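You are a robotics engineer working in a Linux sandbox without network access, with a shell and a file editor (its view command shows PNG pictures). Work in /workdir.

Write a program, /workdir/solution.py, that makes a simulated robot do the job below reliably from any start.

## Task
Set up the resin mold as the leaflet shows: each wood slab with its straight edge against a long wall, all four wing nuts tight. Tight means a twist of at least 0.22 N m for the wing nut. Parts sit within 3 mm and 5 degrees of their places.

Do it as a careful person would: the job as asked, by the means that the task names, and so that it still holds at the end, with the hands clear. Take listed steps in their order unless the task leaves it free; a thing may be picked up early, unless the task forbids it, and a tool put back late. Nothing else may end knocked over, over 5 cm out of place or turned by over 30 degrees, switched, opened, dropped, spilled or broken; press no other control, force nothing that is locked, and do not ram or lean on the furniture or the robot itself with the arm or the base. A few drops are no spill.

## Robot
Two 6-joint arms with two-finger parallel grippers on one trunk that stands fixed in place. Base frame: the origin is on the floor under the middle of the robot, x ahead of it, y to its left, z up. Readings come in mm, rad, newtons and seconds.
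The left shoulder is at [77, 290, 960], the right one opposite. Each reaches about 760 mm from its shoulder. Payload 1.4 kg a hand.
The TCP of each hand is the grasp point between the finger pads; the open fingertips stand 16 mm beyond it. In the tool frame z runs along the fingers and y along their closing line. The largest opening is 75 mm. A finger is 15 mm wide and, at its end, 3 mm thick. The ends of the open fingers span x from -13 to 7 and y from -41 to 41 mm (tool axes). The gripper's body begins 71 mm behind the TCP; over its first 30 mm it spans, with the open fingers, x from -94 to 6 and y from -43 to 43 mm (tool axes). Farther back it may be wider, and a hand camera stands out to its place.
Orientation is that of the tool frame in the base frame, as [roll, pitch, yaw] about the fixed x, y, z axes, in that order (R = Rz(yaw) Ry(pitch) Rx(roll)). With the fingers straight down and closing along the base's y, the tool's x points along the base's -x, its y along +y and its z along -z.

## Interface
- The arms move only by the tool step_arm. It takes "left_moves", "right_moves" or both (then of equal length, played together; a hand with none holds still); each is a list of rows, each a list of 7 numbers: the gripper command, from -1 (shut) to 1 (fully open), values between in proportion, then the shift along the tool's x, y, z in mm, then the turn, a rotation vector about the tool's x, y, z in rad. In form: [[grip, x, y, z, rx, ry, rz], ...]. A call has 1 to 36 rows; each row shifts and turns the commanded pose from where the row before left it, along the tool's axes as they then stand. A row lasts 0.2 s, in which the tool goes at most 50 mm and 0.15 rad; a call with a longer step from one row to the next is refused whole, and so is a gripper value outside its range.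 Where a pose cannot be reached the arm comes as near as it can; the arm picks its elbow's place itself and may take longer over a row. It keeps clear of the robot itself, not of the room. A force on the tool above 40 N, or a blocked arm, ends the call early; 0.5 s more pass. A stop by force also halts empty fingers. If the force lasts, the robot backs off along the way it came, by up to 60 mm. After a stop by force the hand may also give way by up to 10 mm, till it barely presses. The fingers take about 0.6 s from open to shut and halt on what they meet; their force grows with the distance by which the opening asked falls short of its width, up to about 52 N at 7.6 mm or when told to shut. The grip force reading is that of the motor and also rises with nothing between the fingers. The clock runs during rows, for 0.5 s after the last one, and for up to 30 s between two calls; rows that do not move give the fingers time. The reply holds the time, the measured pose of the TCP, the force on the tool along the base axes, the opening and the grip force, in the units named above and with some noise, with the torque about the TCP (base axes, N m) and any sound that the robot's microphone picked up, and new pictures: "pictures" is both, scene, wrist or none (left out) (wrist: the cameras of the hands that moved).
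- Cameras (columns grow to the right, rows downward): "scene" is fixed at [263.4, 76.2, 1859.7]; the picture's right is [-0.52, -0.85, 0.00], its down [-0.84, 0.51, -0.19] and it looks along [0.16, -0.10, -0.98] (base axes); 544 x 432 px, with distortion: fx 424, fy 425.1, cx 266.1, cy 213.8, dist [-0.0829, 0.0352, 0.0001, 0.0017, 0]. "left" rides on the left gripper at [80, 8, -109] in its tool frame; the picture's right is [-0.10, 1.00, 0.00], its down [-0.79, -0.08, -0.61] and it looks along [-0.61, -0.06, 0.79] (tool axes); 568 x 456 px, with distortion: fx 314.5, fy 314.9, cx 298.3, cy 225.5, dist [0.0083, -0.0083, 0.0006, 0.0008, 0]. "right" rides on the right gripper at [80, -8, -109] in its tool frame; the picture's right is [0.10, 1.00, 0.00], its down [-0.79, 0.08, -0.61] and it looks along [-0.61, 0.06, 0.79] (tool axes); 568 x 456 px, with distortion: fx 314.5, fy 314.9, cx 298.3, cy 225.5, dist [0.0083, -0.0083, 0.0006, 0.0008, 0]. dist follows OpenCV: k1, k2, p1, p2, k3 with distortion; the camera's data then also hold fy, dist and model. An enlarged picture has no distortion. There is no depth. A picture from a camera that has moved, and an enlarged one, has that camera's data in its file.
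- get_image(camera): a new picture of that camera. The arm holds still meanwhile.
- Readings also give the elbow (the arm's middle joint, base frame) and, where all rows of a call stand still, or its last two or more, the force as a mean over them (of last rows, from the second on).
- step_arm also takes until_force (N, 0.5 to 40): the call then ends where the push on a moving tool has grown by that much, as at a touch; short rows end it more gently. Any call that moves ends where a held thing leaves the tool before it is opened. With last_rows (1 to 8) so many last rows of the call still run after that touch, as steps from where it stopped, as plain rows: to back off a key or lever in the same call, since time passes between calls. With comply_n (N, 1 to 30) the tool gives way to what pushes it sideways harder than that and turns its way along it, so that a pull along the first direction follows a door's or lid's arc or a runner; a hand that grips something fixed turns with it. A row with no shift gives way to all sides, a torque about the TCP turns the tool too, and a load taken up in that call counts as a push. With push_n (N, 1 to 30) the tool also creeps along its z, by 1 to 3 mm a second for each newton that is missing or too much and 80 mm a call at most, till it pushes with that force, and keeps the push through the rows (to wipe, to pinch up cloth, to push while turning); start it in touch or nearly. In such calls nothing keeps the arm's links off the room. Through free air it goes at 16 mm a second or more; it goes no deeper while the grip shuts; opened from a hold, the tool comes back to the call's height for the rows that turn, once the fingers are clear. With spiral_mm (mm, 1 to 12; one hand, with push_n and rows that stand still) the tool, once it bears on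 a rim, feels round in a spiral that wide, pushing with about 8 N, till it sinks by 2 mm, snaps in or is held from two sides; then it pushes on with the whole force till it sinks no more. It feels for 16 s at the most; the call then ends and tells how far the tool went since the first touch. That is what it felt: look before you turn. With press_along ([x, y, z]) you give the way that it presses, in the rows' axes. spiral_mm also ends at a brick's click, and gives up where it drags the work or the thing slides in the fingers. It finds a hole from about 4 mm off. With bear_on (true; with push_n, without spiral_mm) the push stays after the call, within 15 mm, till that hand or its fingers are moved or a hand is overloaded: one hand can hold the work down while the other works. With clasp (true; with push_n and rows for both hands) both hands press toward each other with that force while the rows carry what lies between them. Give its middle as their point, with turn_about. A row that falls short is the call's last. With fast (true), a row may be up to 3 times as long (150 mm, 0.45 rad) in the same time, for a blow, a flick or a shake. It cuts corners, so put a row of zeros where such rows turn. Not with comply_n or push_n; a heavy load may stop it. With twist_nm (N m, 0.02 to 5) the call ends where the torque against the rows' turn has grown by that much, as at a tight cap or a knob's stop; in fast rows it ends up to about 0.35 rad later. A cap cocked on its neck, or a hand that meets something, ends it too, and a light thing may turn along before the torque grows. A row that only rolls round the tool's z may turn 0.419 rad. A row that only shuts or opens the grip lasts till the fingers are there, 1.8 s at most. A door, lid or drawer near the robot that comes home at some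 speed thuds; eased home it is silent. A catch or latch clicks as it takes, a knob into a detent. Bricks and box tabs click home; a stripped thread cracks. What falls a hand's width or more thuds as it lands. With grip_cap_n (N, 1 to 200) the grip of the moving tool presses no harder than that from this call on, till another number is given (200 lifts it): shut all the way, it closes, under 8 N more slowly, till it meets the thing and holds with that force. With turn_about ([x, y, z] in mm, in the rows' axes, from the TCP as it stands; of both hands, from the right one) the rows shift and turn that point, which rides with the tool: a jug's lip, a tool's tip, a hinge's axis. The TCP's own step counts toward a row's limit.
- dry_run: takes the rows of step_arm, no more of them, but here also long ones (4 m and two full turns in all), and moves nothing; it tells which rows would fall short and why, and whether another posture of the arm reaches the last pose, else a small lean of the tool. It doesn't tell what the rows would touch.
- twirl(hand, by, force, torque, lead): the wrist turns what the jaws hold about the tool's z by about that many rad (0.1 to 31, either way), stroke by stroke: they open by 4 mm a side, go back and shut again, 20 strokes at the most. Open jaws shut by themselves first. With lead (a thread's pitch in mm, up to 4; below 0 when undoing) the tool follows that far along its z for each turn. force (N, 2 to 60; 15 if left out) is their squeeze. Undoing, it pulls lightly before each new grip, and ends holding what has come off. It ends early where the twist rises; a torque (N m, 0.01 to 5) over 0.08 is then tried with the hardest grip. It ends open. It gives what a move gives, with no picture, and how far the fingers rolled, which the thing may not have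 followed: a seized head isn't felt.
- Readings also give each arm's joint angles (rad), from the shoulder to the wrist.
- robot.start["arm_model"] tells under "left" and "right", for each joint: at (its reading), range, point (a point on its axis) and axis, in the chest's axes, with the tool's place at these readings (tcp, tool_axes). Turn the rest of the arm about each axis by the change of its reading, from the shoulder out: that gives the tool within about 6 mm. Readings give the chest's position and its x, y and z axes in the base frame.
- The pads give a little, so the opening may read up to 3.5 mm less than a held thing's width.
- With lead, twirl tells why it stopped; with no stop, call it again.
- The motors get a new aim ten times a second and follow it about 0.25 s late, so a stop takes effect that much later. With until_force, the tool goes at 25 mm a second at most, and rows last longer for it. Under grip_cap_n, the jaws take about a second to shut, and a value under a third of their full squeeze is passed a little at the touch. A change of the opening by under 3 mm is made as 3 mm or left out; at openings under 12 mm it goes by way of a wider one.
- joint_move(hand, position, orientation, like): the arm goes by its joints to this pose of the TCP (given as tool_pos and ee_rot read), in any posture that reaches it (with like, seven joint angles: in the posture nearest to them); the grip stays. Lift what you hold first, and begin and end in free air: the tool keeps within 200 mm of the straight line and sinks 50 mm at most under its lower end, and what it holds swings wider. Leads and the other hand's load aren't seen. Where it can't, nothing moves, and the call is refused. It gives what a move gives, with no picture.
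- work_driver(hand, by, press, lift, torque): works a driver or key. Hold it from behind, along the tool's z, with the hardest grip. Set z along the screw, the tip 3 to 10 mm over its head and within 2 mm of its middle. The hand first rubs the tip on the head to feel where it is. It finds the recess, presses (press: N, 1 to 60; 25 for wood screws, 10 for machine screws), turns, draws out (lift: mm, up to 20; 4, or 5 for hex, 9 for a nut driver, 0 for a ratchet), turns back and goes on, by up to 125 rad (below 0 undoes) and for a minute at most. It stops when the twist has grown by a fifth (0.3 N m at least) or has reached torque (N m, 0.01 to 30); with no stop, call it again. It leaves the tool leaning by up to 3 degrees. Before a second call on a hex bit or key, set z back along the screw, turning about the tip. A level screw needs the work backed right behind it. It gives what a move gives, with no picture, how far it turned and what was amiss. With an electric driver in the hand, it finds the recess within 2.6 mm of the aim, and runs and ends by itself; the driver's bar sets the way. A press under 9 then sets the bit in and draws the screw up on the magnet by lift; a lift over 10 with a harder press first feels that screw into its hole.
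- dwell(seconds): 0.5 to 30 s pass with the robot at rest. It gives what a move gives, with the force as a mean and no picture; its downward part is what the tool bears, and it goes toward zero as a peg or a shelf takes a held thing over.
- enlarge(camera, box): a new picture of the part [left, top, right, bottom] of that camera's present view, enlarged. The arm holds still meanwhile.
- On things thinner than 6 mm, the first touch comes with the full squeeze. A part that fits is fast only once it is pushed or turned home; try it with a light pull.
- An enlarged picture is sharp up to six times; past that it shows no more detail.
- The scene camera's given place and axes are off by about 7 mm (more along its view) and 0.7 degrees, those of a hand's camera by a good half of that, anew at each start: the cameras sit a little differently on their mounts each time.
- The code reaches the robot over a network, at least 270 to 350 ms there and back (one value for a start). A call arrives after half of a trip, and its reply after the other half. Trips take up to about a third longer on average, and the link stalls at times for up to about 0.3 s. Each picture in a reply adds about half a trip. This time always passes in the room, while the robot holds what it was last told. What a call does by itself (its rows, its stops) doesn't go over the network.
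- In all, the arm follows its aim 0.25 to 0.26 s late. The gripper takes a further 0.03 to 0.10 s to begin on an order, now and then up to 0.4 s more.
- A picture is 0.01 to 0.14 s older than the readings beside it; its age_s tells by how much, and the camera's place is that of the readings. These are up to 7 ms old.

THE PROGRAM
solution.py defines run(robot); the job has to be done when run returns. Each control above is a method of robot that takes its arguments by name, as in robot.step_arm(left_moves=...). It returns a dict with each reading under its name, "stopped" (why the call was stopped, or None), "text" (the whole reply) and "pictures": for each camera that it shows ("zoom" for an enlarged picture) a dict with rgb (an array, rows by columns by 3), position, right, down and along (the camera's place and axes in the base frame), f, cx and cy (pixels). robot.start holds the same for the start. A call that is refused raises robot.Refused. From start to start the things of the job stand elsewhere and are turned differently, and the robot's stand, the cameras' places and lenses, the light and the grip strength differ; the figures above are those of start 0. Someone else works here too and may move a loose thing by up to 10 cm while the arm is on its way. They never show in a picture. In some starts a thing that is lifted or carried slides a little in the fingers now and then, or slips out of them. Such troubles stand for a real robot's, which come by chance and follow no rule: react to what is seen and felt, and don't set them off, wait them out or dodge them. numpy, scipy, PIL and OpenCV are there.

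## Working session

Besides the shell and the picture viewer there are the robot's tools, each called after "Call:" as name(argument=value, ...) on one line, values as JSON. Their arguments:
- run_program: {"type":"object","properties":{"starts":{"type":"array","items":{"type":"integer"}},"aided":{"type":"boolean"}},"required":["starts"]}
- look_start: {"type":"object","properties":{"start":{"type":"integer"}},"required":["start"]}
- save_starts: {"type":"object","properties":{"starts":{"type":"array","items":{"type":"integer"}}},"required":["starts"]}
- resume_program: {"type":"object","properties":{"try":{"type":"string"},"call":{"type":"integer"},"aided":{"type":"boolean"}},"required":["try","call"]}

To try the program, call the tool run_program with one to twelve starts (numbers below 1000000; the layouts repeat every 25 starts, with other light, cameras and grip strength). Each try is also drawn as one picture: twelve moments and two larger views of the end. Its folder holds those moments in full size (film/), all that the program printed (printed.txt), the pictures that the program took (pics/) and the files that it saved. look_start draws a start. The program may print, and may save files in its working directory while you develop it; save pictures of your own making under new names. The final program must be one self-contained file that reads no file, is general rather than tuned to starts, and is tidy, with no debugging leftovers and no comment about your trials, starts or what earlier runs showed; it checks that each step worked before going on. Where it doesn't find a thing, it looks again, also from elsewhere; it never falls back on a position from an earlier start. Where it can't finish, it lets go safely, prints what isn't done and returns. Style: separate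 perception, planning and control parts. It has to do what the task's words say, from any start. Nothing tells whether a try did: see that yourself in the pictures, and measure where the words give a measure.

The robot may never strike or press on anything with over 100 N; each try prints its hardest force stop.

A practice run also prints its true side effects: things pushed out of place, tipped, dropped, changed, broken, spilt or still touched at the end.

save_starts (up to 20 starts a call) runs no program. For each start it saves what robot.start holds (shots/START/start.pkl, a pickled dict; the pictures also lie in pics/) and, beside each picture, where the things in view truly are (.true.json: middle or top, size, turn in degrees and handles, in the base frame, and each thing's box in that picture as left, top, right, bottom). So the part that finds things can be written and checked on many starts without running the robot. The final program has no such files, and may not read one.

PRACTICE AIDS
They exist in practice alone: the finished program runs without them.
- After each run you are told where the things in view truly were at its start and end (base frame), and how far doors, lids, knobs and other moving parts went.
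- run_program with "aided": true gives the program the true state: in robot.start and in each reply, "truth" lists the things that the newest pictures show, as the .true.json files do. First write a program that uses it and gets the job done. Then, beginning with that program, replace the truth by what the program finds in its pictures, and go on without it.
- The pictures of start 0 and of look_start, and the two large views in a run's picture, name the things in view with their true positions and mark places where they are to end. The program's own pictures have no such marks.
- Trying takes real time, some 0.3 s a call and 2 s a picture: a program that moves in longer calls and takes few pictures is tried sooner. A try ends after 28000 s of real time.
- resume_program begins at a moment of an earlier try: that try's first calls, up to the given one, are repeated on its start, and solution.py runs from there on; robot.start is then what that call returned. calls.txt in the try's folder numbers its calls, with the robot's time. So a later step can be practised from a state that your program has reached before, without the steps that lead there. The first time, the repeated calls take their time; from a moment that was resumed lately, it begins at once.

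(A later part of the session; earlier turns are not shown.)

```bash
cd /workdir; sed -n 1,39p src/c_belief.py; sed -n 1,113p src/d_vision.py; sed -n 177,217p src/d_vision.py; sed -n 262,357p src/d_vision.py
```

```text
# ======================================================================================
# Perception: what is believed about the poses, and how surely
# ======================================================================================
class Node:
    """A pose relative to a parent's. Its state moves by twists in the parent's axes."""

    def __init__(self, parent, local):
        self.parent, self.state, self.slot = parent, local, None

    @property
    def pose(self):
        return self.state if self.parent is None else self.parent.pose @ self.state

    def step(self, change):
        self.state = nudged(self.state, change)

    def twists(self):
        """How the node moves, as a twist about the origin, for each entry of its state."""
        axes = np.eye(3) if self.parent is None else self.parent.pose[:3, :3]
        return np.block([[axes, skew(self.pose[:3, 3]) @ axes], [np.zeros((3, 3)), axes]])


class Body(Node):
    """A part, with how much of it the last fit saw and how much of that agreed.

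    One that may have fallen can lie on its side, or on other parts.
    """

    def __init__(self, shape, parent, local):
        super().__init__(parent, local)
        self.shape, self.seen, self.support, self.fallen = shape, 0.0, 0.0, False

    @property
    def upright_pose(self):
        """The pose of the part's usual shape; of those that look alike, the one that is most nearly upright."""
        frames = [self.pose @ flat(0, 0, 0, turn) @ self.shape.upright for turn in np.arange(0, 6, self.shape.period)]
        return max(frames, key=lambda frame: round(frame[2, 2], 3))


# ======================================================================================
# Perception: pictures, and fitting the models to their edges
# ======================================================================================
def picture_pose(picture):
    axes = np.array([picture["right"], picture["down"], picture["along"]], float).T
    return pose(Rotation.from_matrix(axes).as_matrix(), picture["position"])


class View:
    """One picture with its lens's data."""

    def __init__(self, picture):
        self.rgb = np.ascontiguousarray(picture["rgb"], np.float32)
        self.size = np.array(self.rgb.shape[1::-1])
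        self.focal = np.array([picture["f"], picture.get("fy", picture["f"])], float)
        self.centre = np.array([picture["cx"], picture["cy"]], float) - 0.5
        self.dist = np.asarray(picture.get("dist", np.zeros(5)), float)

    def project(self, points):
        """Pixels of points that are given in the camera's axes."""
        xy = np.clip(points[..., :2] / np.maximum(points[..., 2:], 1.0), -1.6, 1.6)
        x, y = xy[..., 0], xy[..., 1]
        k1, k2, p1, p2, k3 = self.dist
        r2 = x * x + y * y
        radial = 1 + r2 * (k1 + r2 * (k2 + r2 * k3))
        bent = np.stack([x * radial + 2 * p1 * x * y + p2 * (r2 + 2 * x * x),
                         y * radial + p1 * (r2 + 2 * y * y) + 2 * p2 * x * y], axis=-1)
        return bent * self.focal + self.centre

    def shows(self, pixels, border=3):
        return ((pixels > border) & (pixels < self.size - 1 - border)).all(axis=-1)

    def sample(self, pixels):
        grid = pixels.reshape(len(pixels), -1, 2).astype(np.float32)
        out = cv2.remap(self.rgb, grid[..., 0], grid[..., 1], cv2.INTER_CUBIC, borderMode=cv2.BORDER_REPLICATE)
        return out.reshape(pixels.shape[:-1] + (3,)).clip(0, 255)


def tint(rgb):
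    """Redness, blueness and brightness on logarithmic scales."""
    log = np.log(rgb + 12.0)
    return np.stack([log[..., 0] - log[..., 1], log[..., 2] - log[..., 1], log[..., 1]], axis=-1)


def hidden(eye, points, blockers):
    """Which points lie behind one of the blockers: (pose, solids, margin)."""
    out = np.zeros(len(points), bool)
    for frame, solids, margin in blockers:
        back = inv(frame)
        local_eye, local = apply(back, eye), apply(back, points)
        for solid in solids:
            out |= solid.hides(local_eye, local, margin)
    return out


def face_tint(view, lens, body, blockers):
    """The usual tint of what shows of a body's top face, or None."""
    frame, shape = body.pose, body.shape
    if shape.face is None:
        return np.zeros(3)
    world = apply(frame, shape.face)
    pixels = view.project(apply(inv(lens), world))
    shown = view.shows(pixels)
    shown[shown] = ~hidden(lens[:3, 3], world[shown], blockers + [(frame, shape.extras, 0.7)])
    return np.median(tint(view.sample(pixels[shown])), axis=0) if shown.sum() >= 3 else None


def find_edges(view, lens, body, blockers, reach):
    """Looks across each visible edge of a body, up to reach pixels to either side.

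    Returns the edge points, their normals in the picture, for each the positions along
    the normal and the merits of the best few edges found there, and the points' weights.
    """
    frame = body.pose
    to_camera = inv(lens) @ frame
    points, tangents, normals, kinds = body.shape.edges(inv(to_camera)[:3, 3])
    local = apply(to_camera, points)
    pixels = view.project(local)
    keep = view.shows(pixels) & (local[:, 2] > 30)
    if keep.sum() >= 6:
        keep[keep] = ~hidden(lens[:3, 3], apply(frame, points[keep]), blockers)
    face = face_tint(view, lens, body, blockers) if keep.sum() >= 6 else None
    if face is None:
        return None
    points, tangents, normals, kinds, pixels = (a[keep] for a in (points, tangents, normals, kinds, pixels))
    along = view.project(apply(to_camera, points + 0.5 * tangents)) - pixels
    outward = view.project(apply(to_camera, points + 0.5 * normals)) - pixels
    weight = np.minimum(norm(along, axis=1), 1.5)
    along /= np.maximum(norm(along, axis=1, keepdims=True), 1e-9)
    across = along[:, ::-1] * [1, -1]
    across *= np.where((across * outward).sum(axis=1) < 0, -1, 1)[:, None]

    offsets = np.arange(-reach - 4, reach + 4.1, 0.5)
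    line = pixels[:, None] + offsets[:, None] * across[:, None]
    profile = sum(view.sample(line + k * along[:, None]) for k in (-1, 0, 1)) / 3
    strength = 2 * norm(ndimage.gaussian_filter1d(profile, 1.5, axis=1, order=1), axis=2)
    tints = tint(ndimage.uniform_filter1d(profile, 3, axis=1))
    inside, outside = np.roll(tints, 5, axis=1), np.roll(tints, -5, axis=1)
    scale = np.where(kinds[:, None, None] == HUE_EDGE, [0.25, 0.25, 1.2],
                     [0.09, 0.09, 0.55 if body.shape.colour == "metal" else 0.3])
    like_inside, like_outside = (1 / (1 + (((t - face) / scale) ** 2).sum(axis=2)) for t in (inside, outside))
    darker_inside = np.clip((outside - inside)[..., 2] / 0.3, 0, 1)
    bounding = like_inside * (1.15 - like_outside)
    fitting = np.choose(kinds[:, None], [bounding, bounding, darker_inside, 0.4])
    merit = fitting * strength ** 2 / (strength ** 2 + 49)
    before, after = np.roll(strength, 1, axis=1), np.roll(strength, -1, axis=1)
    merit *= (strength > before) & (strength >= after) & (strength > 3) & (np.abs(offsets) <= reach)
    exact = offsets + 0.25 * (before - after) / np.minimum(before - 2 * strength + after, -1e-6)
    best = np.argsort(-merit, axis=1)[:, :3]
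    found = np.take_along_axis(exact, best, axis=1) + (pixels * across).sum(axis=1, keepdims=True)
    return points, across, found, np.take_along_axis(merit, best, axis=1), weight



class Camera(Node):
    """A camera's pose, and the redness and blueness that its colour cast gives the pink table top."""

    def __init__(self, parent, local, picture):
        super().__init__(parent, local)
        view, spots = View(picture), [(x, y, TABLE_HEIGHT) for x in range(320, 700, 6) for y in range(-400, 560, 6)]
        pixels = view.project(apply(inv(picture_pose(picture)), np.array(spots)))
        tints = tint(view.sample(pixels[view.shows(pixels)]))
        hues = tints[tints[:, 2] > DARK, :2]
        self.hue = np.median(hues[hues.sum(axis=1) > np.percentile(hues.sum(axis=1), 70)], axis=0)
        self.hue = self.table_tint(view)[:2]

    def table_tint(self, view):
        """The tint of the table top in one of this camera's views."""
        tints = tint(cv2.blur(view.rgb, (5, 5))[::4, ::4]).reshape(-1, 3)
        near = tints[(norm(tints[:, :2] - self.hue, axis=1) < 0.06) & (tints[:, 2] > DARK)]
        if len(near) < 100:
            return np.r_[self.hue, np.percentile(tints[:, 2], 65)]
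        return np.r_[np.median(near[:, :2], axis=0), np.percentile(near[:, 2], 65)]


def likeness(tints, colour, table):
    """How well each tint is the colour's, from 0 to 1."""
    usual, tolerance = COLOURS[colour]
    off = (((tints - table - usual) / tolerance) ** 2).sum(axis=-1)
    return (1 / (1 + (off / 2) ** 2)).astype(np.float32)


def clear_pixels(view, lens, blockers):
    """1 where none of the blockers covers the picture, else 0."""
    mask = np.ones(view.rgb.shape[:2], np.float32)
    for frame, solids, _ in blockers:
        for solid in solids:
            corners = apply(inv(lens) @ frame, solid.corners)
            corners[:, 2] = np.maximum(corners[:, 2], 10)
            pixels = corners[:, :2] / corners[:, 2:] * view.focal + view.centre
            cv2.fillConvexPoly(mask, cv2.convexHull(pixels.round().astype(np.int32)), 0)
    return cv2.erode(mask, np.ones((5, 5), np.uint8))


            rgb[shown] = cv2.remap(cv2.GaussianBlur(view.rgb, (0, 0), 0.7), pixels, None, cv2.INTER_LINEAR)[shown]
            self.known |= shown
        self.tints, self.allowed = tint(rgb), 1

    def likeness(self, colour, table):
        return likeness(self.tints, colour, table) * self.known

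    def cells(self, points):
        return ((np.asarray(points)[..., :2] - self.origin) / self.step).round().astype(np.int32)

    def keep_within(self, outline):
        """Lets only places be proposed that are well inside the outline."""
        mask = cv2.fillConvexPoly(np.zeros(self.known.shape, np.uint8), self.cells(outline), 1)
        self.allowed = cv2.erode(mask, np.ones((round(16 / self.step),) * 2, np.uint8))

    def places(self, scores, yaws, least, size, count):
        """The places (x, y, yaw) with the best scores, none within a rectangle of this size round another."""
        scores, out = scores * self.allowed, []
        while len(out) < count and scores.max() > least:
            row, column = np.unravel_index(scores.argmax(), scores.shape)
            out.append((*(self.origin + self.step * np.array([column, row])), yaws[row, column]))
            taken = apply(flat(*out[-1][:2], 0, out[-1][2]), at_height(rectangle(*size), 0))
            cv2.fillConvexPoly(scores, self.cells(taken), -1)
        return out


def table_outline(top, table):
    """The corners of the table's top, from its colour."""
    mask = cv2.morphologyEx((top.likeness("table", table) > 0.5).astype(np.uint8), cv2.MORPH_OPEN, np.ones((5, 5)))
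    count, labels, stats, _ = cv2.connectedComponentsWithStats(mask)
    large = 1 + np.flatnonzero(stats[1:, cv2.CC_STAT_AREA] > 0.1 * stats[1:, cv2.CC_STAT_AREA].max())
    cells = cv2.findNonZero(np.isin(labels, large).astype(np.uint8))
    return top.origin + top.step * cv2.convexHull(cells)[:, 0]


def propose_long(top, shape, table, count, perched):
    """Places (x, y, yaw) where a face of the shape's colour and size stands out; unless perched, from the table."""
    colour, around = top.likeness(shape.colour, table), top.likeness("table", table)
    if shape.kind is NUT:
        colour *= 1 - top.likeness("white", table)
    reach = int(np.hypot(shape.length, shape.width) / 2 / top.step) + 8
    best, best_yaw = np.zeros_like(colour), np.zeros_like(colour)
    for yaw in rad(np.arange(0, 180, 15 if shape.kind is NUT else 3)):
        masks = []
        for grown in (-3, 3, 17):
            corners = rectangle(shape.length + grown, np.ptp(shape.outline[:, 1]) + grown) @ rot_z(yaw)[:2, :2].T
            masks.append(cv2.fillConvexPoly(np.zeros((2 * reach + 1,) * 2, np.float32),
                                            (16 * (corners / top.step + reach)).astype(np.int32), 1, shift=4))
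        face, ring = masks[0] / masks[0].sum(), (masks[2] - masks[1]) / (masks[2] - masks[1]).sum()
        score = cv2.filter2D(colour, -1, face - 0.8 * ring, borderType=cv2.BORDER_CONSTANT)
        if not perched:
            score *= 0.3 + 0.7 * cv2.filter2D(around, -1, ring)
        best_yaw[score > best] = yaw
        best = np.maximum(best, score)
    return top.places(best, best_yaw, 0.05 if shape.kind is NUT else 0.1, (1.5 * shape.length, 2 * shape.width), count)


def propose_nuts(top, shape, table, count, perched):
    """Places (x, y, 0) where a dark spot lies in a light, grey ring."""
    radius = top.step * np.hypot(*np.mgrid[-30:31, -30:31])

    def mean(image, inner, outer):
        kernel = ((radius >= inner) & (radius <= outer)).astype(np.float32)
        return cv2.filter2D(image.astype(np.float32), -1, kernel / kernel.sum())

    light = top.tints[..., 2]
    contrast = np.clip(mean(light, 5, 8) - mean(light, 0, 2.5), 0, 1)
    grey = mean(top.likeness(shape.colour, table), 5, 8)
    score = contrast * grey * (mean(top.known, 0, 9) > 0.9)
    if not perched:
        score *= mean(top.likeness("table", table), 14, 28)
    return top.places(score, 0 * score, 0.02, (26, 26), count)


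def match_silhouette(view, lens, table, solids, frames):
    """Which of the frames, shifted on the table, makes the solids best fill a patch that is not table; and how well."""
    middle = frames[0][:3, 3]
    centre, *steps = view.project(apply(inv(lens), middle + np.eye(3, k=-1)))
    if not view.shows(centre):
        return frames[0], 0.0
    steps = np.transpose(steps - centre)
    half = int(32 * norm(steps, 2))
    patch = 1 - likeness(tint(cv2.getRectSubPix(view.rgb, (2 * half + 1,) * 2, tuple(centre))), "table", table)
    options = []
    for frame in frames:
        mask = np.zeros_like(patch)
        for solid in solids:
            pixels = view.project(apply(inv(lens) @ frame, solid.corners)) - centre + half
            cv2.fillConvexPoly(mask, cv2.convexHull((16 * pixels).astype(np.int32)), 1, shift=4)
        rim = cv2.dilate(mask, np.ones((max(1, half // 12) * 2 + 1,) * 2)) - mask
        scores = cv2.filter2D(patch, -1, mask / mask.sum() - rim / rim.sum())[half // 2:-half // 2, half // 2:-half // 2]
        shift = np.linalg.solve(steps, np.add(cv2.minMaxLoc(scores)[3], half // 2 - half))
        options.append((-scores.max(), (shifted(frame, [*shift, 0]), float(scores.max()))))
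    return cheapest(options)
```

```bash
cd /workdir; ls runs/033_start102 runs/033_start102/film | head -50; python - <<'EOF'
import cv2
a=cv2.imread('/workdir/runs/033_start102/film.png');print(a.shape)
cv2.imwrite('/workdir/view/a.png',cv2.resize(a[600:1000,60:580],None,fx=2.6,fy=2.6,interpolation=cv2.INTER_CUBIC))
EOF
```

```text
runs/033_start102:
calls.pkl
calls.txt
cp_00.pkl
cp_01.pkl
cp_02.pkl
cp_03.pkl
cp_04.pkl
cp_05.pkl
cp_06.pkl
cp_07.pkl
film
film.png
log.txt
ov
pics
printed.txt
solution.py

runs/033_start102/film:
00_0s.png
01_7s.png
02_64s.png
03_85s.png
04_114s.png
05_137s.png
06_180s.png
07_215s.png
08_277s.png
09_332s.png
10_415s.png
11_471s.png
(1000, 1280, 3)
```

View /workdir/view/a.png

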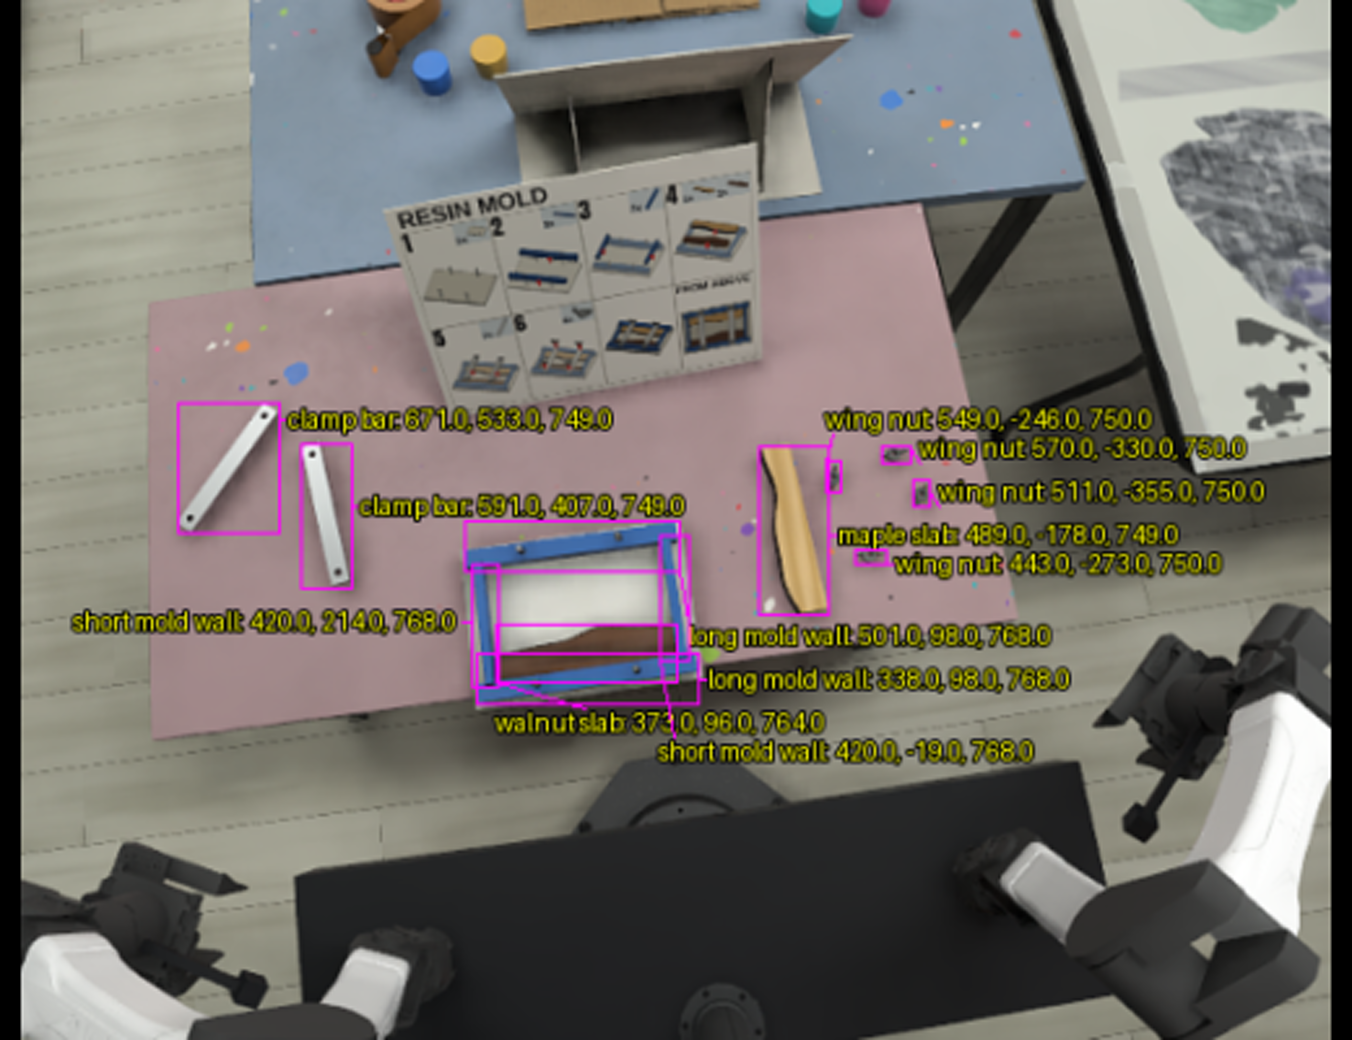

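View /workdir/start0/pics/000_scene.png

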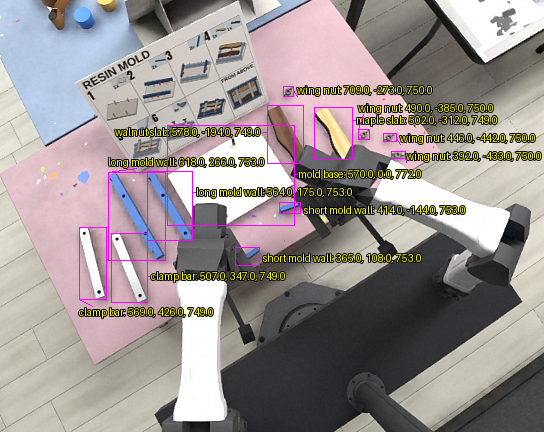

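```bash
cd /workdir; ls; wc -l src/*; cat dev/mk.py; cat dev/ed.py; cat dev/sum.sh; cat dev/full.py
```

```text
dev
old
pics
runs
shots
solution.py
src
src_033
src_037
src_040
src_before_righting
start0
view
   176 src/a_geometry.py
   327 src/b_models.py
   141 src/c_belief.py
   392 src/d_vision.py
   311 src/e_world.py
   370 src/f_planning.py
   234 src/g_control.py
   468 src/h_handling.py
   215 src/i_job.py
  2634 total
import sys,glob
src=''.join(open(f).read() for f in sorted(glob.glob('/workdir/src/[a-z]_*.py')))
for f in sys.argv[1:]: src+='\n'+open('/workdir/dev/'+f).read()
open('/workdir/solution.py','w').write(src.rstrip()+'\n');compile(src,'s','exec')
def sub(f,a,b,n=1):
    f='/workdir/src/'+[x for x in __import__('os').listdir('/workdir/src') if x.startswith(f)][0]
    s=open(f).read();assert s.count(a)==n,(f,a,s.count(a));open(f,'w').write(s.replace(a,b))
def between(f,a,b,new):
    f='/workdir/src/'+[x for x in __import__('os').listdir('/workdir/src') if x.startswith(f)][0]
    s=open(f).read();assert s.count(a)==1,(f,a,s.count(a));i=s.index(a);j=s.index(b,i+1) if b else len(s);open(f,'w').write(s[:i]+new+s[j:])
#!/bin/bash
# sum.sh RUN...: the unusual lines of the logs
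for r in "$@"; do echo "== $r"; grep -E "MISHAP|MISSING|text:|raked|survey|Trace|ALERT" /workdir/runs/$r/log.txt | grep -v -E "torque grew|text: stopped" | cut -c1-130
awk '/ work /{w++} / home /{h++} / line /{l++} / plan /{p++} / stroke /{s++} END{print "work",w,"home",h,"line",l,"plans",p,"strokes",s}' /workdir/runs/$r/log.txt; done
def run(robot):
    try: Job(Recorder(robot)).work()
    except SystemExit: pass
```

```bash
cd /workdir; cat src/a_geometry.py src/b_models.py src/c_belief.py
```

```text
"""Sets up the resin mold: long walls, short walls, slabs, clamp bars and wing nuts.

Lengths are in mm, angles in rad unless a name says otherwise, poses are 4 x 4 matrices.
The parts of this file: geometry, models, perception, planning, control, the job.
"""
import functools
import itertools

import cv2
import numpy as np
from scipy import ndimage
from scipy.spatial import ConvexHull
from scipy.spatial.transform import Rotation

# ======================================================================================
# Geometry
# ======================================================================================
inv = np.linalg.inv
norm = np.linalg.norm
rad = np.radians
UP = np.array([0.0, 0.0, 1.0])


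def cheapest(options):
    """Of options (cost, choice), the cheapest choice whose cost is finite, or None."""
    cost, choice = min(options, key=lambda option: option[0], default=(np.inf, None))
    return choice if cost < np.inf else None


def rot(vector):
    return cv2.Rodrigues(np.asarray(vector, float))[0]


def rotvec(matrix):
    return Rotation.from_matrix(matrix[:3, :3]).as_rotvec()


def rot_x(angle):
    c, s = np.cos(angle), np.sin(angle)
    return np.array([[1, 0, 0], [0, c, -s], [0, s, c]])


def rot_y(angle):
    c, s = np.cos(angle), np.sin(angle)
    return np.array([[c, 0, s], [0, 1, 0], [-s, 0, c]])


def rot_z(angle):
    c, s = np.cos(angle), np.sin(angle)
    return np.array([[c, -s, 0], [s, c, 0], [0, 0, 1]])


def skew(vector):
    x, y, z = vector
    return np.array([[0, -z, y], [z, 0, -x], [-y, x, 0]])


def pose(rotation=np.eye(3), position=(0, 0, 0)):
    out = np.eye(4)
    out[:3, :3], out[:3, 3] = rotation, position
    return out


def flat(x, y, z, yaw=0.0):
    return pose(rot_z(yaw), (x, y, z))


def yaw_of(frame):
    return np.arctan2(frame[1, 0], frame[0, 0])


def wrap(angle, period=2 * np.pi):
    return (angle + period / 2) % period - period / 2


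def apply(frame, points):
    return np.asarray(points, float) @ frame[:3, :3].T + frame[:3, 3]


def shifted(frame, step):
    return pose(frame[:3, :3], frame[:3, 3] + step)


def raised(frame, height):
    return shifted(frame, UP * height)


def slid(frame, x=0.0, y=0.0, z=0.0):
    """The frame, moved along its own axes."""
    return shifted(frame, frame[:3, :3] @ [x, y, z])


def turned(frame, vector, pivot):
    """The frame, turned by a rotation vector about a point."""
    turn = rot(vector)
    return pose(turn @ frame[:3, :3], turn @ (frame[:3, 3] - pivot) + pivot)


def nudged(frame, twist):
    return pose(rot(twist[3:]) @ frame[:3, :3], frame[:3, 3] + twist[:3])


def difference(frame, origin):
    """The twist that nudges origin to frame."""
    return np.r_[frame[:3, 3] - origin[:3, 3], rotvec(frame[:3, :3] @ origin[:3, :3].T)]


def blend(start, end, share):
    return nudged(start, share * difference(end, start))


def spread(shift, turn_deg):
    """Six standard deviations of a pose, from one or three values for each half."""
    return np.r_[np.ones(3) * shift, rad(np.ones(3) * turn_deg)]


def rectangle(length, width):
    return np.array([[-1, -1], [1, -1], [1, 1], [-1, 1]]) * [length / 2, width / 2]


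def circle(x, y, radius, count=12):
    angles = np.arange(count) * 2 * np.pi / count
    return np.c_[x + radius * np.cos(angles), y + radius * np.sin(angles)]


def at_height(points, z):
    return np.c_[points, np.full(len(points), float(z))]


def prism(outline, low, high):
    return np.vstack([at_height(outline, low), at_height(outline, high)])


def box(xs, ys, zs):
    return np.array(list(itertools.product(xs, ys, zs)), float)


def along_line(corners, step):
    """Points at about even steps along a chain of corners, and the chain's direction at each."""
    points, directions = [], []
    for a, b in zip(corners, corners[1:]):
        a, b = np.asarray(a, float), np.asarray(b, float)
        count = max(1, round(norm(b - a) / step))
        points.extend(a + (b - a) * (i + 0.5) / count for i in range(count))
        directions.extend([(b - a) / norm(b - a)] * count)
    return np.array(points), np.array(directions)


class Solid:
    """The convex hull of some points."""

    def __init__(self, corners):
        self.corners = np.asarray(corners, float)
        planes = np.unique(ConvexHull(self.corners).equations.round(4), axis=0)
        self.normals, self.offsets = planes[:, :3], planes[:, 3]

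    def points(self, step):
        """Points at about this step on the edges and across the faces."""
        lines = [np.linspace(*self.corners[pair], int(norm(np.diff(self.corners[pair], axis=0)) / step) + 2)
                 for pair in map(list, {tuple(sorted(pair)) for face in ConvexHull(self.corners).simplices
                                        for pair in itertools.combinations(face, 2)})]
        return np.unique(np.vstack(lines).round(1), axis=0)

    def distance(self, points):
        """About how far the points are outside; negative inside."""
        return (points @ self.normals.T + self.offsets).max(axis=-1)

    def hides(self, eye, points, margin):
        """Whether the solid, grown by the margin, lies between the eye and each point."""
        start = self.normals @ eye + self.offsets - margin
        rate = (points - eye) @ self.normals.T
        crossing = -start / np.where(np.abs(rate) < 1e-9, 1e-9, rate)
        enter = np.where(rate < 0, crossing, 0).max(axis=1)
        leave = np.where(rate >= 0, crossing, 1).min(axis=1)
        return enter < np.minimum(leave, 1)

# ======================================================================================
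# Models of the parts
# ======================================================================================
STUD_X, STUD_Y, STUD_RADIUS, STUD_TOP = 60.0, 81.0, 4.0, 65.0
STUDS = [(sx * STUD_X, sy * STUD_Y) for sy in (-1, 1) for sx in (-1, 1)]
PLATE_TOP, WALL_HEIGHT = 15.0, 26.0
NOTCH_X, NOTCH_WIDTH, NOTCH_DEPTH = 116.0, 13.2, 5.0
BARK = 2.2
# An edge bounds the top face, bounds the part's hue, has its darker side inside, or none of these.
FACE_EDGE, HUE_EDGE, DARK_EDGE, ANY_EDGE = range(4)


class Shape:
    """A part as the cameras see it: a top face with holes, over a solid body.

    Its x runs along its length and its z up from its underside. A part that lies on its side has a shape
    of its own: kind is then its usual shape, and upright the pose of that shape in this one's axes.
    """
    slack = 0.6  # pixels by which an edge may show off its place

    def __init__(self, name, colour, outline, height, holes=(), footprint=None, period=2 * np.pi,
                 kind=None, upright=np.eye(4)):
        self.name, self.colour, self.height, self.period = name, colour, height, period
        self.kind, self.upright = kind or self, upright
        self.outline, self.holes = np.asarray(outline, float), holes
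        self.footprint = self.outline if footprint is None else footprint
        self.length, self.width = np.ptp(self.footprint, axis=0)
        self.extras = self.make_extras()
        self.solids = [Solid(prism(self.footprint, 0, height))] + self.extras
        self.top = max(solid.corners[:, 2].max() for solid in self.solids)
        self.rim, self.outward = self.make_rim()
        self.face = self.make_face()
        self.sole = at_height(along_line([*self.footprint, self.footprint[0]], 6.0)[0], 0)

    def make_extras(self):
        """The solids that stand out of the body."""
        return []

    def make_rim(self):
        points, directions = along_line([*self.outline, self.outline[0]], 1.5)
        normals = directions[:, ::-1] * [1, -1]
        ring = circle(0, 0, 1, 28)
        for x, y, radius in self.holes:
            points, normals = np.vstack([points, ring * radius + [x, y]]), np.vstack([normals, -ring])
        return at_height(points, self.height), at_height(normals, 0)

    def make_face(self):
        step = max(1.2, np.sqrt(self.length * self.width / 250))
        xs, ys = (np.arange(-size / 2 + step / 2, size / 2, step) for size in (self.length, self.width))
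        contour = self.outline.astype(np.float32)
        inside = [(x, y) for x in xs for y in ys
                  if cv2.pointPolygonTest(contour, (x, y), True) > 1.0
                  and all(np.hypot(x - hx, y - hy) > r + 1.0 for hx, hy, r in self.holes)]
        return at_height(inside, self.height)

    def sides(self, x):
        """Where the two long sides are that pads at this x meet."""
        points = along_line([*self.footprint, self.footprint[0]], 1.0)[0]
        ys = points[np.abs(points[:, 0] - x) < 7, 1]
        return ys.min(), ys.max()

    def edges(self, eye):
        """Points on the edges that show from the eye, with their directions, outward ways and kinds."""
        shown = np.ones(len(self.rim), bool)
        for solid in self.extras:
            shown &= ~solid.hides(eye, self.rim, 0.7)
        return self.rim[shown], np.cross(UP, self.outward[shown]), self.outward[shown], np.full(shown.sum(), FACE_EDGE)


def joined(*edge_sets):
    return tuple(np.concatenate(column) for column in zip(*edge_sets))


def placed(edges, frame):
    points, directions, outward, kinds = edges
    return apply(frame, points), directions @ frame[:3, :3].T, outward @ frame[:3, :3].T, kinds


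def unhidden(edges, eye, solids):
    shown = ~np.any([solid.hides(eye, edges[0], -0.3) for solid in solids], axis=0)
    return [column[shown] for column in edges]


def ring_edges(x, radius, kind):
    """A circle in the plane of the underside."""
    outward = at_height(circle(0, 0, 1, round(6 * radius)), 0)
    return radius * outward + [x, 0, 0], np.cross(UP, outward), outward, np.full(len(outward), kind)


def post_sides(x, y, radius, heights, eye, kind):
    """The two edges of an upright cylinder, seen from the eye."""
    ray = np.array([x, y]) - eye[:2]
    across = np.array([-ray[1], ray[0], 0]) / norm(ray)
    heights = heights if norm(ray) > 5 * radius else heights[:0]
    outward = np.repeat([across, -across], len(heights), axis=0)
    points = np.c_[np.tile([x, y], (len(outward), 1)), np.tile(heights, 2)] + radius * outward
    return points, np.tile(UP, (len(points), 1)), outward, np.full(len(points), kind)


class BaseShape(Shape):
    def make_extras(self):
        return [Solid(prism(circle(x, y, STUD_RADIUS), PLATE_TOP, STUD_TOP)) for x, y in STUDS]

    def edges(self, eye):
        heights = np.arange(PLATE_TOP + 4, STUD_TOP - 2.5, 1.5)
        return joined(super().edges(eye), *(post_sides(x, y, 3.85, heights, eye, DARK_EDGE) for x, y in STUDS))


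class BevelledShape(Shape):
    """A block whose top edges are bevelled."""
    BEVEL, slack = 1.0, 1.3

    def edges(self, eye):
        shoulder = self.rim + self.BEVEL * (self.outward - UP)
        distance = norm(eye - shoulder, axis=1, keepdims=True)
        side, bevel = (((eye - shoulder) / distance * way).sum(axis=1, keepdims=True)
                       for way in (self.outward, self.outward + UP))
        blurred = side * self.height < 0.003 * distance  # so narrow a side shows as one edge
        foot = shoulder * np.where(blurred, [1, 1, 0.5], [1, 1, 0])
        outer = np.where(side > 0, foot, np.where(bevel > 0, shoulder, self.rim))
        return joined((outer, np.cross(UP, self.outward), self.outward, np.full(len(outer), HUE_EDGE)),
                      [column[side[:, 0] > 0.15] for column in super().edges(eye)])


class NutShape(Shape):
    HUB_RADIUS, WING_THICKNESS = 9.0, 3.3
    WING = np.array([(9, 2.1), (13, 3.3), (18.9, 10.4), (18.9, 16.8), (15.2, 19.1), (10.5, 16.5), (6.7, 10.2)])

    def make_extras(self):
        half = self.WING_THICKNESS / 2
        return [Solid([(side * x, y, z) for x, z in self.WING for y in (-half, half)]) for side in (-1, 1)]

    def edges(self, eye):
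        sets = [post_sides(0, 0, self.HUB_RADIUS, np.arange(1.5, 9, 1.0), eye, ANY_EDGE)]
        profile, directions = along_line(np.insert(self.WING, 1, 0, axis=1), 1.0)
        facets = directions[:, ::-1] * [1, 0, -1]
        for side, face in itertools.product((-1, 1), (-1, 1)):
            mirror = np.array([side, 1, 1])
            points = profile * mirror + [0, face * self.WING_THICKNESS / 2, 0]
            shown = (face * (eye - points)[:, 1] > 0) | (((eye - points) * facets * mirror).sum(axis=1) > 0)
            sets.append((points[shown], directions[shown] * mirror, facets[shown] * mirror,
                         np.full(shown.sum(), ANY_EDGE)))
        return joined(super().edges(eye), unhidden(joined(*sets), eye, self.solids))


class LyingNutShape(Shape):
    """A nut on its side, its top toward x: rolled about its axis, which dips."""

    def __init__(self, roll, dip):
        upright = pose(rot_y(np.pi / 2 + dip) @ rot_z(np.pi / 2 + roll)) @ flat(0, 0, -10)
        lowest = min(apply(upright, solid.corners)[:, 2].min() for solid in NUT.solids)
        super().__init__(NUT.name, NUT.colour, rectangle(19.7, 36), 3.0, kind=NUT, upright=raised(upright, -lowest))

    def make_extras(self):
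        return [Solid(apply(self.upright, solid.corners)) for solid in self.kind.solids]

    def edges(self, eye):
        eye = apply(inv(self.upright), eye)
        edges = joined(self.kind.edges(eye), *(ring_edges(0, radius, ANY_EDGE) for radius in (4.35, 8.7)))
        points, directions, outward, kinds = unhidden(edges, eye, self.kind.solids)
        return placed((points, directions, outward, np.full_like(kinds, ANY_EDGE)), self.upright)


class LyingBarShape(Shape):
    FEET, FOOT_RADIUS, FOOT_HEIGHT = (-52.5, 52.5), 7.5, 8.0

    def make_extras(self):
        return [Solid(apply(self.upright, prism(circle(x, 0, self.FOOT_RADIUS), 0, self.FOOT_HEIGHT))) for x in self.FEET]

    def edges(self, eye):
        below, sets = apply(inv(self.upright), eye), []
        for x in self.FEET:
            points, directions, outward, kinds = ring_edges(x, self.FOOT_RADIUS - 0.4, DARK_EDGE)
            outermost = (((below - points) * outward).sum(axis=1) > 0) != (below[2] < 0)
            sets.append([column[outermost] for column in (points, directions, outward - UP, kinds)])
            sets.append(post_sides(x, 0, self.FOOT_RADIUS, np.arange(0.5, self.FOOT_HEIGHT, 1), below, DARK_EDGE))
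        return joined(super().edges(eye), unhidden(placed(joined(*sets), self.upright), eye, self.solids[:1]))


def on_its_side(shape, width):
    """The arguments that make a shape the lying one of a long part that is so wide."""
    return dict(name=shape.name, colour=shape.colour, height=width, kind=shape,
                upright=pose(rot_x(-np.pi / 2), (0, -WALL_HEIGHT / 2, width / 2)))


def long_wall_outline():
    near, far, inner = NOTCH_X - NOTCH_WIDTH / 2, NOTCH_X + NOTCH_WIDTH / 2, 10.8 - NOTCH_DEPTH
    half = [(131.8, 10.8), (far, 10.8), (far, inner), (near, inner), (near, 10.8)]
    return [(-131.8, -10.8), (131.8, -10.8)] + half + [(-x, y) for x, y in half[::-1]]


def slab_shape(name, widths):
    """A slab from its widths at even steps; the straight edge is on its -y side."""
    xs, edge = np.linspace(108.2, -108.2, len(widths)), -(max(widths) + BARK) / 2
    wavy = np.c_[xs, edge + np.array(widths[::-1])]
    straight = [(-108.2, edge), (108.2, edge)]
    return Shape(name + " slab", name, np.vstack([straight, wavy]), 18.0,
                 footprint=np.vstack([straight, wavy + [0, BARK]]))


BASE = BaseShape("mold base", "white", rectangle(279.3, 199.3), PLATE_TOP - 0.3, period=np.pi)
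LONG_WALL = Shape("long wall", "blue", long_wall_outline(), WALL_HEIGHT,
                  holes=[(-STUD_X, 0, 4.4), (STUD_X, 0, 4.4)])
SHORT_WALL = BevelledShape("short wall", "blue", rectangle(147, 10), WALL_HEIGHT, footprint=rectangle(149, 12),
                           period=np.pi)
WALNUT = slab_shape("walnut", [32.1, 30.9, 30.7, 31.8, 32.7, 33.4, 33.6, 34.1, 34.7, 36.6, 39.8, 43.0,
                               45.4, 46.2, 45.3, 43.3, 41.2, 39.8, 39.0, 38.3, 37.0, 35.4])
MAPLE = slab_shape("maple", [33.0, 36.4, 40.3, 43.0, 44.3, 44.4, 43.5, 42.7, 42.3, 42.2, 41.9, 40.8,
                             38.3, 34.8, 31.6, 29.8, 29.3, 30.4, 32.4, 34.2, 35.3, 35.8])
BAR = Shape("clamp bar", "metal", rectangle(189.7, 23.6), 17.5,
            holes=[(-STUD_Y, 0, 4.65), (STUD_Y, 0, 4.65)], period=np.pi)
NUT = NutShape("wing nut", "metal", circle(0, 0, 8.4, 32), 10.2, holes=[(0, 0, 4.35)],
               footprint=circle(0, 0, NutShape.HUB_RADIUS, 16), period=np.pi)
LYING = {LONG_WALL: [Shape(outline=rectangle(263.6, 25.6), period=np.pi, **on_its_side(LONG_WALL, 21.8))],
         SHORT_WALL: [BevelledShape(outline=rectangle(147, 24), footprint=rectangle(149, 26), period=np.pi,
                                    **on_its_side(SHORT_WALL, 12.0))],
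         BAR: [LyingBarShape(outline=rectangle(189.7, 9.6), **on_its_side(BAR, 23.8))],
         NUT: [LyingNutShape(rad(roll), rad(dip)) for roll, dip in ((22, 0), (-22, 0), (0, 38))]}
LEAFLET_WIDTH, LEAFLET_HEIGHT, LEAFLET_DEPTH, LEAFLET_SLOPE = 420.0, 265.0, 200.0, 0.53
KIT = {BASE: 1, LONG_WALL: 2, SHORT_WALL: 2, MAPLE: 1, WALNUT: 1, BAR: 2, NUT: 4}

# Where the leaflet puts each part, in the base's axes: x to the robot's right, y away from it.
INNER_FACE, SLAB_TOP = STUD_Y - LONG_WALL.width / 2, PLATE_TOP + WALNUT.height
BAR_TOP = SLAB_TOP + BAR.height
NEAR_WALL, FAR_WALL = flat(0, -STUD_Y, PLATE_TOP), flat(0, STUD_Y, PLATE_TOP, np.pi)
SHORT_WALL_PLACES = [flat(side * NOTCH_X, 0, PLATE_TOP, np.pi / 2) for side in (-1, 1)]
SLAB_PLACES = {WALNUT: flat(0, WALNUT.width / 2 - INNER_FACE, PLATE_TOP),
               MAPLE: flat(0, INNER_FACE - MAPLE.width / 2, PLATE_TOP, np.pi)}
BAR_PLACES = [flat(side * STUD_X, 0, SLAB_TOP, np.pi / 2) for side in (-1, 1)]
NUT_PLACES = [flat(x, y, BAR_TOP) for x, y in STUDS]


# ======================================================================================
# Models of the hand and the arm
# ======================================================================================
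SIDE = {"left": 1, "right": -1}
FULL_OPENING, FINGERTIP = 75.0, 16.0
DOWN = np.diag([-1.0, 1.0, -1.0])
UPPER_ARM, FOREARM, WRIST = 264.0, np.array([-60.0, 0.0, 245.0]), 74.0
TOOL = np.array([44.0, 0.0, 166.3])  # from the wrist's centre to the TCP, in the tool's axes
# The joints: azimuth, shoulder, elbow, wrist pitch, wrist tilt, roll.
JOINT_LIMITS = np.array([[-2.5, -1.5, 0.3, -1.536, -1.53, -2.06], [2.5, 2.06, 3.05, 1.536, 1.53, 2.06]])


class FingerShape:
    """The outline of a fingertip, in the tool's axes with the pad at y = 0."""
    colour = "black"
    solids, face, slack = [], None, 0.6

    def __init__(self, side):
        self.name, mirror = "finger", [1, side, 1]
        lines = [([(4, 0, 16), (-6, 0, 16), (-9.5, 0, 12)], (0, -1, 0)),
                 ([(6, 0.7, 15.9), (6, 2.0, 15.9)], (1, 0, 1)),
                 ([(6, 2.7, 14.8), (6, 6.3, -4)], (0, 1, 0))]
        self.sets = []
        for corners, outward in lines:
            points, directions = along_line(np.array(corners) * mirror, 0.7)
            self.sets.append((points, directions, np.tile(np.array(outward) * mirror, (len(points), 1)),
                              np.full(len(points), DARK_EDGE)))

    def edges(self, eye):
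        return joined(*self.sets)


@functools.cache
def hand_solids(opening):
    """The fingers, the gripper's body and the camera, in the tool's axes."""
    sections = [box((-7, 6), (0, 3), [FINGERTIP]), box((-30, 7), (0, 8), [-9]), box((-58, 8), (0, 19), [-33]),
                box((-100, 9), (0, 28), (-46, -64))]
    solids = [Solid(np.vstack(pair) * [1, side, 1] + [0, side * opening / 2, 0])
              for side in (-1, 1) for pair in zip(sections, sections[1:])]
    return solids + [Solid(box((-94, 9), (-43, 43), (-64, -80))), Solid(box((-76, -12), (-32, 32), (-80, -200)))]


@functools.cache
def hand_points(opening):
    """Points all over the hand and its camera, in the tool's axes."""
    camera = Solid(box((-10, 10), (-30, 30), (-22, 0)) @ rot_y(-rad(37.6)).T + [80, 0, -109])
    return np.vstack([solid.points(8.0) for solid in [*hand_solids(opening), camera]])


def arm_chain(joints):
    """A point on each joint's axis, the axes and the tool's pose, from the arm's foot."""
    azimuth, shoulder, elbow, pitch, tilt, roll = joints
    swing = rot_z(azimuth)
    upper, fore, hand = (swing @ rot_y(angle) for angle in np.cumsum([shoulder, elbow, pitch]))
    points = np.cumsum([np.zeros(3), swing[:, 0] * 20, upper[:, 2] * UPPER_ARM, fore @ FOREARM, hand[:, 2] * WRIST,
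                        np.zeros(3)], axis=0)
    hanging = hand @ rot_y(-np.pi)
    rotation = hanging @ rot_x(tilt) @ rot_z(roll) @ DOWN
    axes = np.array([UP, swing[:, 1], swing[:, 1], swing[:, 1], hanging[:, 0], -rotation[:, 2]])
    return points, axes, pose(rotation, points[-1] + rotation @ TOOL)


def arm_joints(tool):
    """The joints for a pose from the arm's foot, and the distance from the shoulder to the wrist."""
    centre = tool[:3, 3] - tool[:3, :3] @ TOOL
    azimuth = np.arctan2(centre[1], centre[0])
    hand = rot_z(-azimuth) @ tool[:3, :3] @ DOWN
    pitch = np.arctan2(hand[0, 2], hand[2, 2]) + np.pi
    out, up = np.hypot(*centre[:2]) - 20 - WRIST * np.sin(pitch), centre[2] - WRIST * np.cos(pitch)
    stretch, fore = np.hypot(out, up), norm(FOREARM)
    bend = np.arccos(np.clip((stretch ** 2 - UPPER_ARM ** 2 - fore ** 2) / (2 * UPPER_ARM * fore), -1, 1))
    shoulder = np.arctan2(out, up) - np.arctan2(fore * np.sin(bend), UPPER_ARM + fore * np.cos(bend))
    elbow = bend + np.arctan2(-FOREARM[0], FOREARM[2])
    tilt, roll = np.arcsin(np.clip(-hand[1, 2], -1, 1)), np.arctan2(hand[1, 0], hand[1, 1])
    return np.array([azimuth, shoulder, elbow, pitch - shoulder - elbow, tilt, roll]), stretch


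def bent(joints, least):
    """The joints with the elbow bent by at least so much; a straight arm is not under control."""
    return joints + max(0, least - joints[2]) * np.array([0, -0.49, 1, -0.51, 0, 0])


def weight_torques(joints):
    """About what the arm's own weight puts on each joint, in N m."""
    points, axes, tool = arm_chain(joints)
    masses = [(points[1:3].mean(axis=0), 1.0, 1), (points[2:4].mean(axis=0), 0.8, 2), (points[4], 0.4, 3),
              (apply(tool, (-44, 0, -100)), 0.7, 5)]
    torques = np.zeros(6)
    for centre, kilograms, last_joint in masses:
        arms = centre - points[:last_joint + 1]
        torques[:last_joint + 1] += 9.81e-3 * kilograms * (
            arms[:, 0] * axes[:last_joint + 1, 1] - arms[:, 1] * axes[:last_joint + 1, 0])
    return torques


# ======================================================================================
# Perception: what is believed about the poses, and how surely
# ======================================================================================
class Node:
    """A pose relative to a parent's. Its state moves by twists in the parent's axes."""

    def __init__(self, parent, local):
        self.parent, self.state, self.slot = parent, local, None

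    @property
    def pose(self):
        return self.state if self.parent is None else self.parent.pose @ self.state

    def step(self, change):
        self.state = nudged(self.state, change)

    def twists(self):
        """How the node moves, as a twist about the origin, for each entry of its state."""
        axes = np.eye(3) if self.parent is None else self.parent.pose[:3, :3]
        return np.block([[axes, skew(self.pose[:3, 3]) @ axes], [np.zeros((3, 3)), axes]])


class Body(Node):
    """A part, with how much of it the last fit saw and how much of that agreed.

    One that may have fallen can lie on its side, or on other parts.
    """

    def __init__(self, shape, parent, local):
        super().__init__(parent, local)
        self.shape, self.seen, self.support, self.fallen = shape, 0.0, 0.0, False

    @property
    def upright_pose(self):
        """The pose of the part's usual shape; of those that look alike, the one that is most nearly upright."""
        frames = [self.pose @ flat(0, 0, 0, turn) @ self.shape.upright for turn in np.arange(0, 6, self.shape.period)]
        return max(frames, key=lambda frame: round(frame[2, 2], 3))


class Hand(Node):
    """Where a tool truly is, given the readings: the arm's foot, joints and links are all a little off."""
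    FOOT, ZERO, FLEX, PLAY = (slice(6 * i, 6 * i + 6) for i in range(4))
    USUAL = np.r_[0, 0, 0, 0, -0.014, 0, np.zeros(6), 0, 0.0012, 0.002, 0.012, 0.005, 0, np.zeros(6)]
    PLAY_SPREAD = np.array([2.2, 1.0, 1.2, 1.6, 1.6, 1.5]) / 1000
    SPREAD = np.r_[2, 2, 2, 0.003, 0.006, 0.001, 0.012, 0.015, 0.012, 0.035, 0.035, 0.045,
                   0, 0.001, 0.002, 0.01, 0.015, 0, PLAY_SPREAD]

    def __init__(self, foot):
        super().__init__(None, self.USUAL)
        self.foot, self.joints, self.torques = foot, np.zeros(6), np.zeros(6)

    def read(self, joints):
        self.joints, self.torques = joints, weight_torques(joints)

    def errors(self, torques):
        return self.state[self.ZERO] + self.state[self.FLEX] * torques + self.state[self.PLAY]

    @property
    def true_foot(self):
        return nudged(self.foot, self.state[self.FOOT])

    @property
    def pose(self):
        return self.true_foot @ arm_chain(self.joints + self.errors(self.torques))[2]

    def true_joints(self, tool):
        """How the joints truly stand with the tool at this pose, and the arm's stretch."""
        return arm_joints(inv(self.true_foot) @ tool)

    def readings(self, true_joints):
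        return true_joints - self.errors(weight_torques(true_joints))

    def joints_for(self, tool):
        """The joint readings at which the tool is truly at this pose, or as near it as the arm reaches."""
        return bent(self.readings(self.true_joints(tool)[0]), 0.42)

    def pose_at(self, joints):
        return self.true_foot @ arm_chain(joints + self.errors(weight_torques(joints)))[2]

    def step(self, change):
        self.state = self.state + change

    def twists(self):
        foot = self.true_foot
        points, axes, _ = arm_chain(self.joints + self.errors(self.torques))
        axes = axes @ foot[:3, :3].T
        joints = np.c_[np.cross(apply(foot, points), axes), axes].T
        return np.hstack([Node(None, foot).twists(), joints, joints * self.torques, joints])


class Belief:
    """The joint uncertainty of all nodes: a Kalman filter whose mean the nodes hold."""

    def __init__(self):
        self.nodes, self.covariance = [], np.zeros((0, 0))

    def add(self, node, sigma):
        size = len(self.covariance)
        node.slot = slice(size, size + len(sigma))
        self.covariance = np.pad(self.covariance, (0, len(sigma)))
        self.nodes.append(node)
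        self.loosen(node, sigma)
        return node

    def loosen(self, node, sigma):
        self.covariance[node.slot, node.slot] += np.diag(np.square(sigma))

    def forget(self, node, sigma, part=slice(None)):
        """Makes a node's state, or a part of it, this uncertain and unrelated to the rest."""
        entries = np.arange(len(self.covariance))[node.slot][part]
        self.covariance[entries], self.covariance[:, entries] = 0, 0
        self.covariance[entries, entries] = np.square(sigma)

    def twists(self, node):
        out = np.zeros((6, len(self.covariance)))
        while node is not None:
            if node.slot is not None:
                out[:, node.slot] = node.twists()
            node = node.parent
        return out

    def relative(self, node, other):
        """How the node moves against the other, as a twist about its own origin, for each entry."""
        twists = self.twists(node) - self.twists(other)
        twists[:3] -= skew(node.pose[:3, 3]) @ twists[3:]
        return twists

    def step(self, change):
        for node in self.nodes:
            node.step(change[node.slot])

    def save(self):
        return [node.state for node in self.nodes], self.covariance.copy()

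    def restore(self, saved):
        states, covariance = saved
        self.nodes, self.covariance = self.nodes[:len(states)], covariance.copy()
        for node, state in zip(self.nodes, states):
            node.state = state
```

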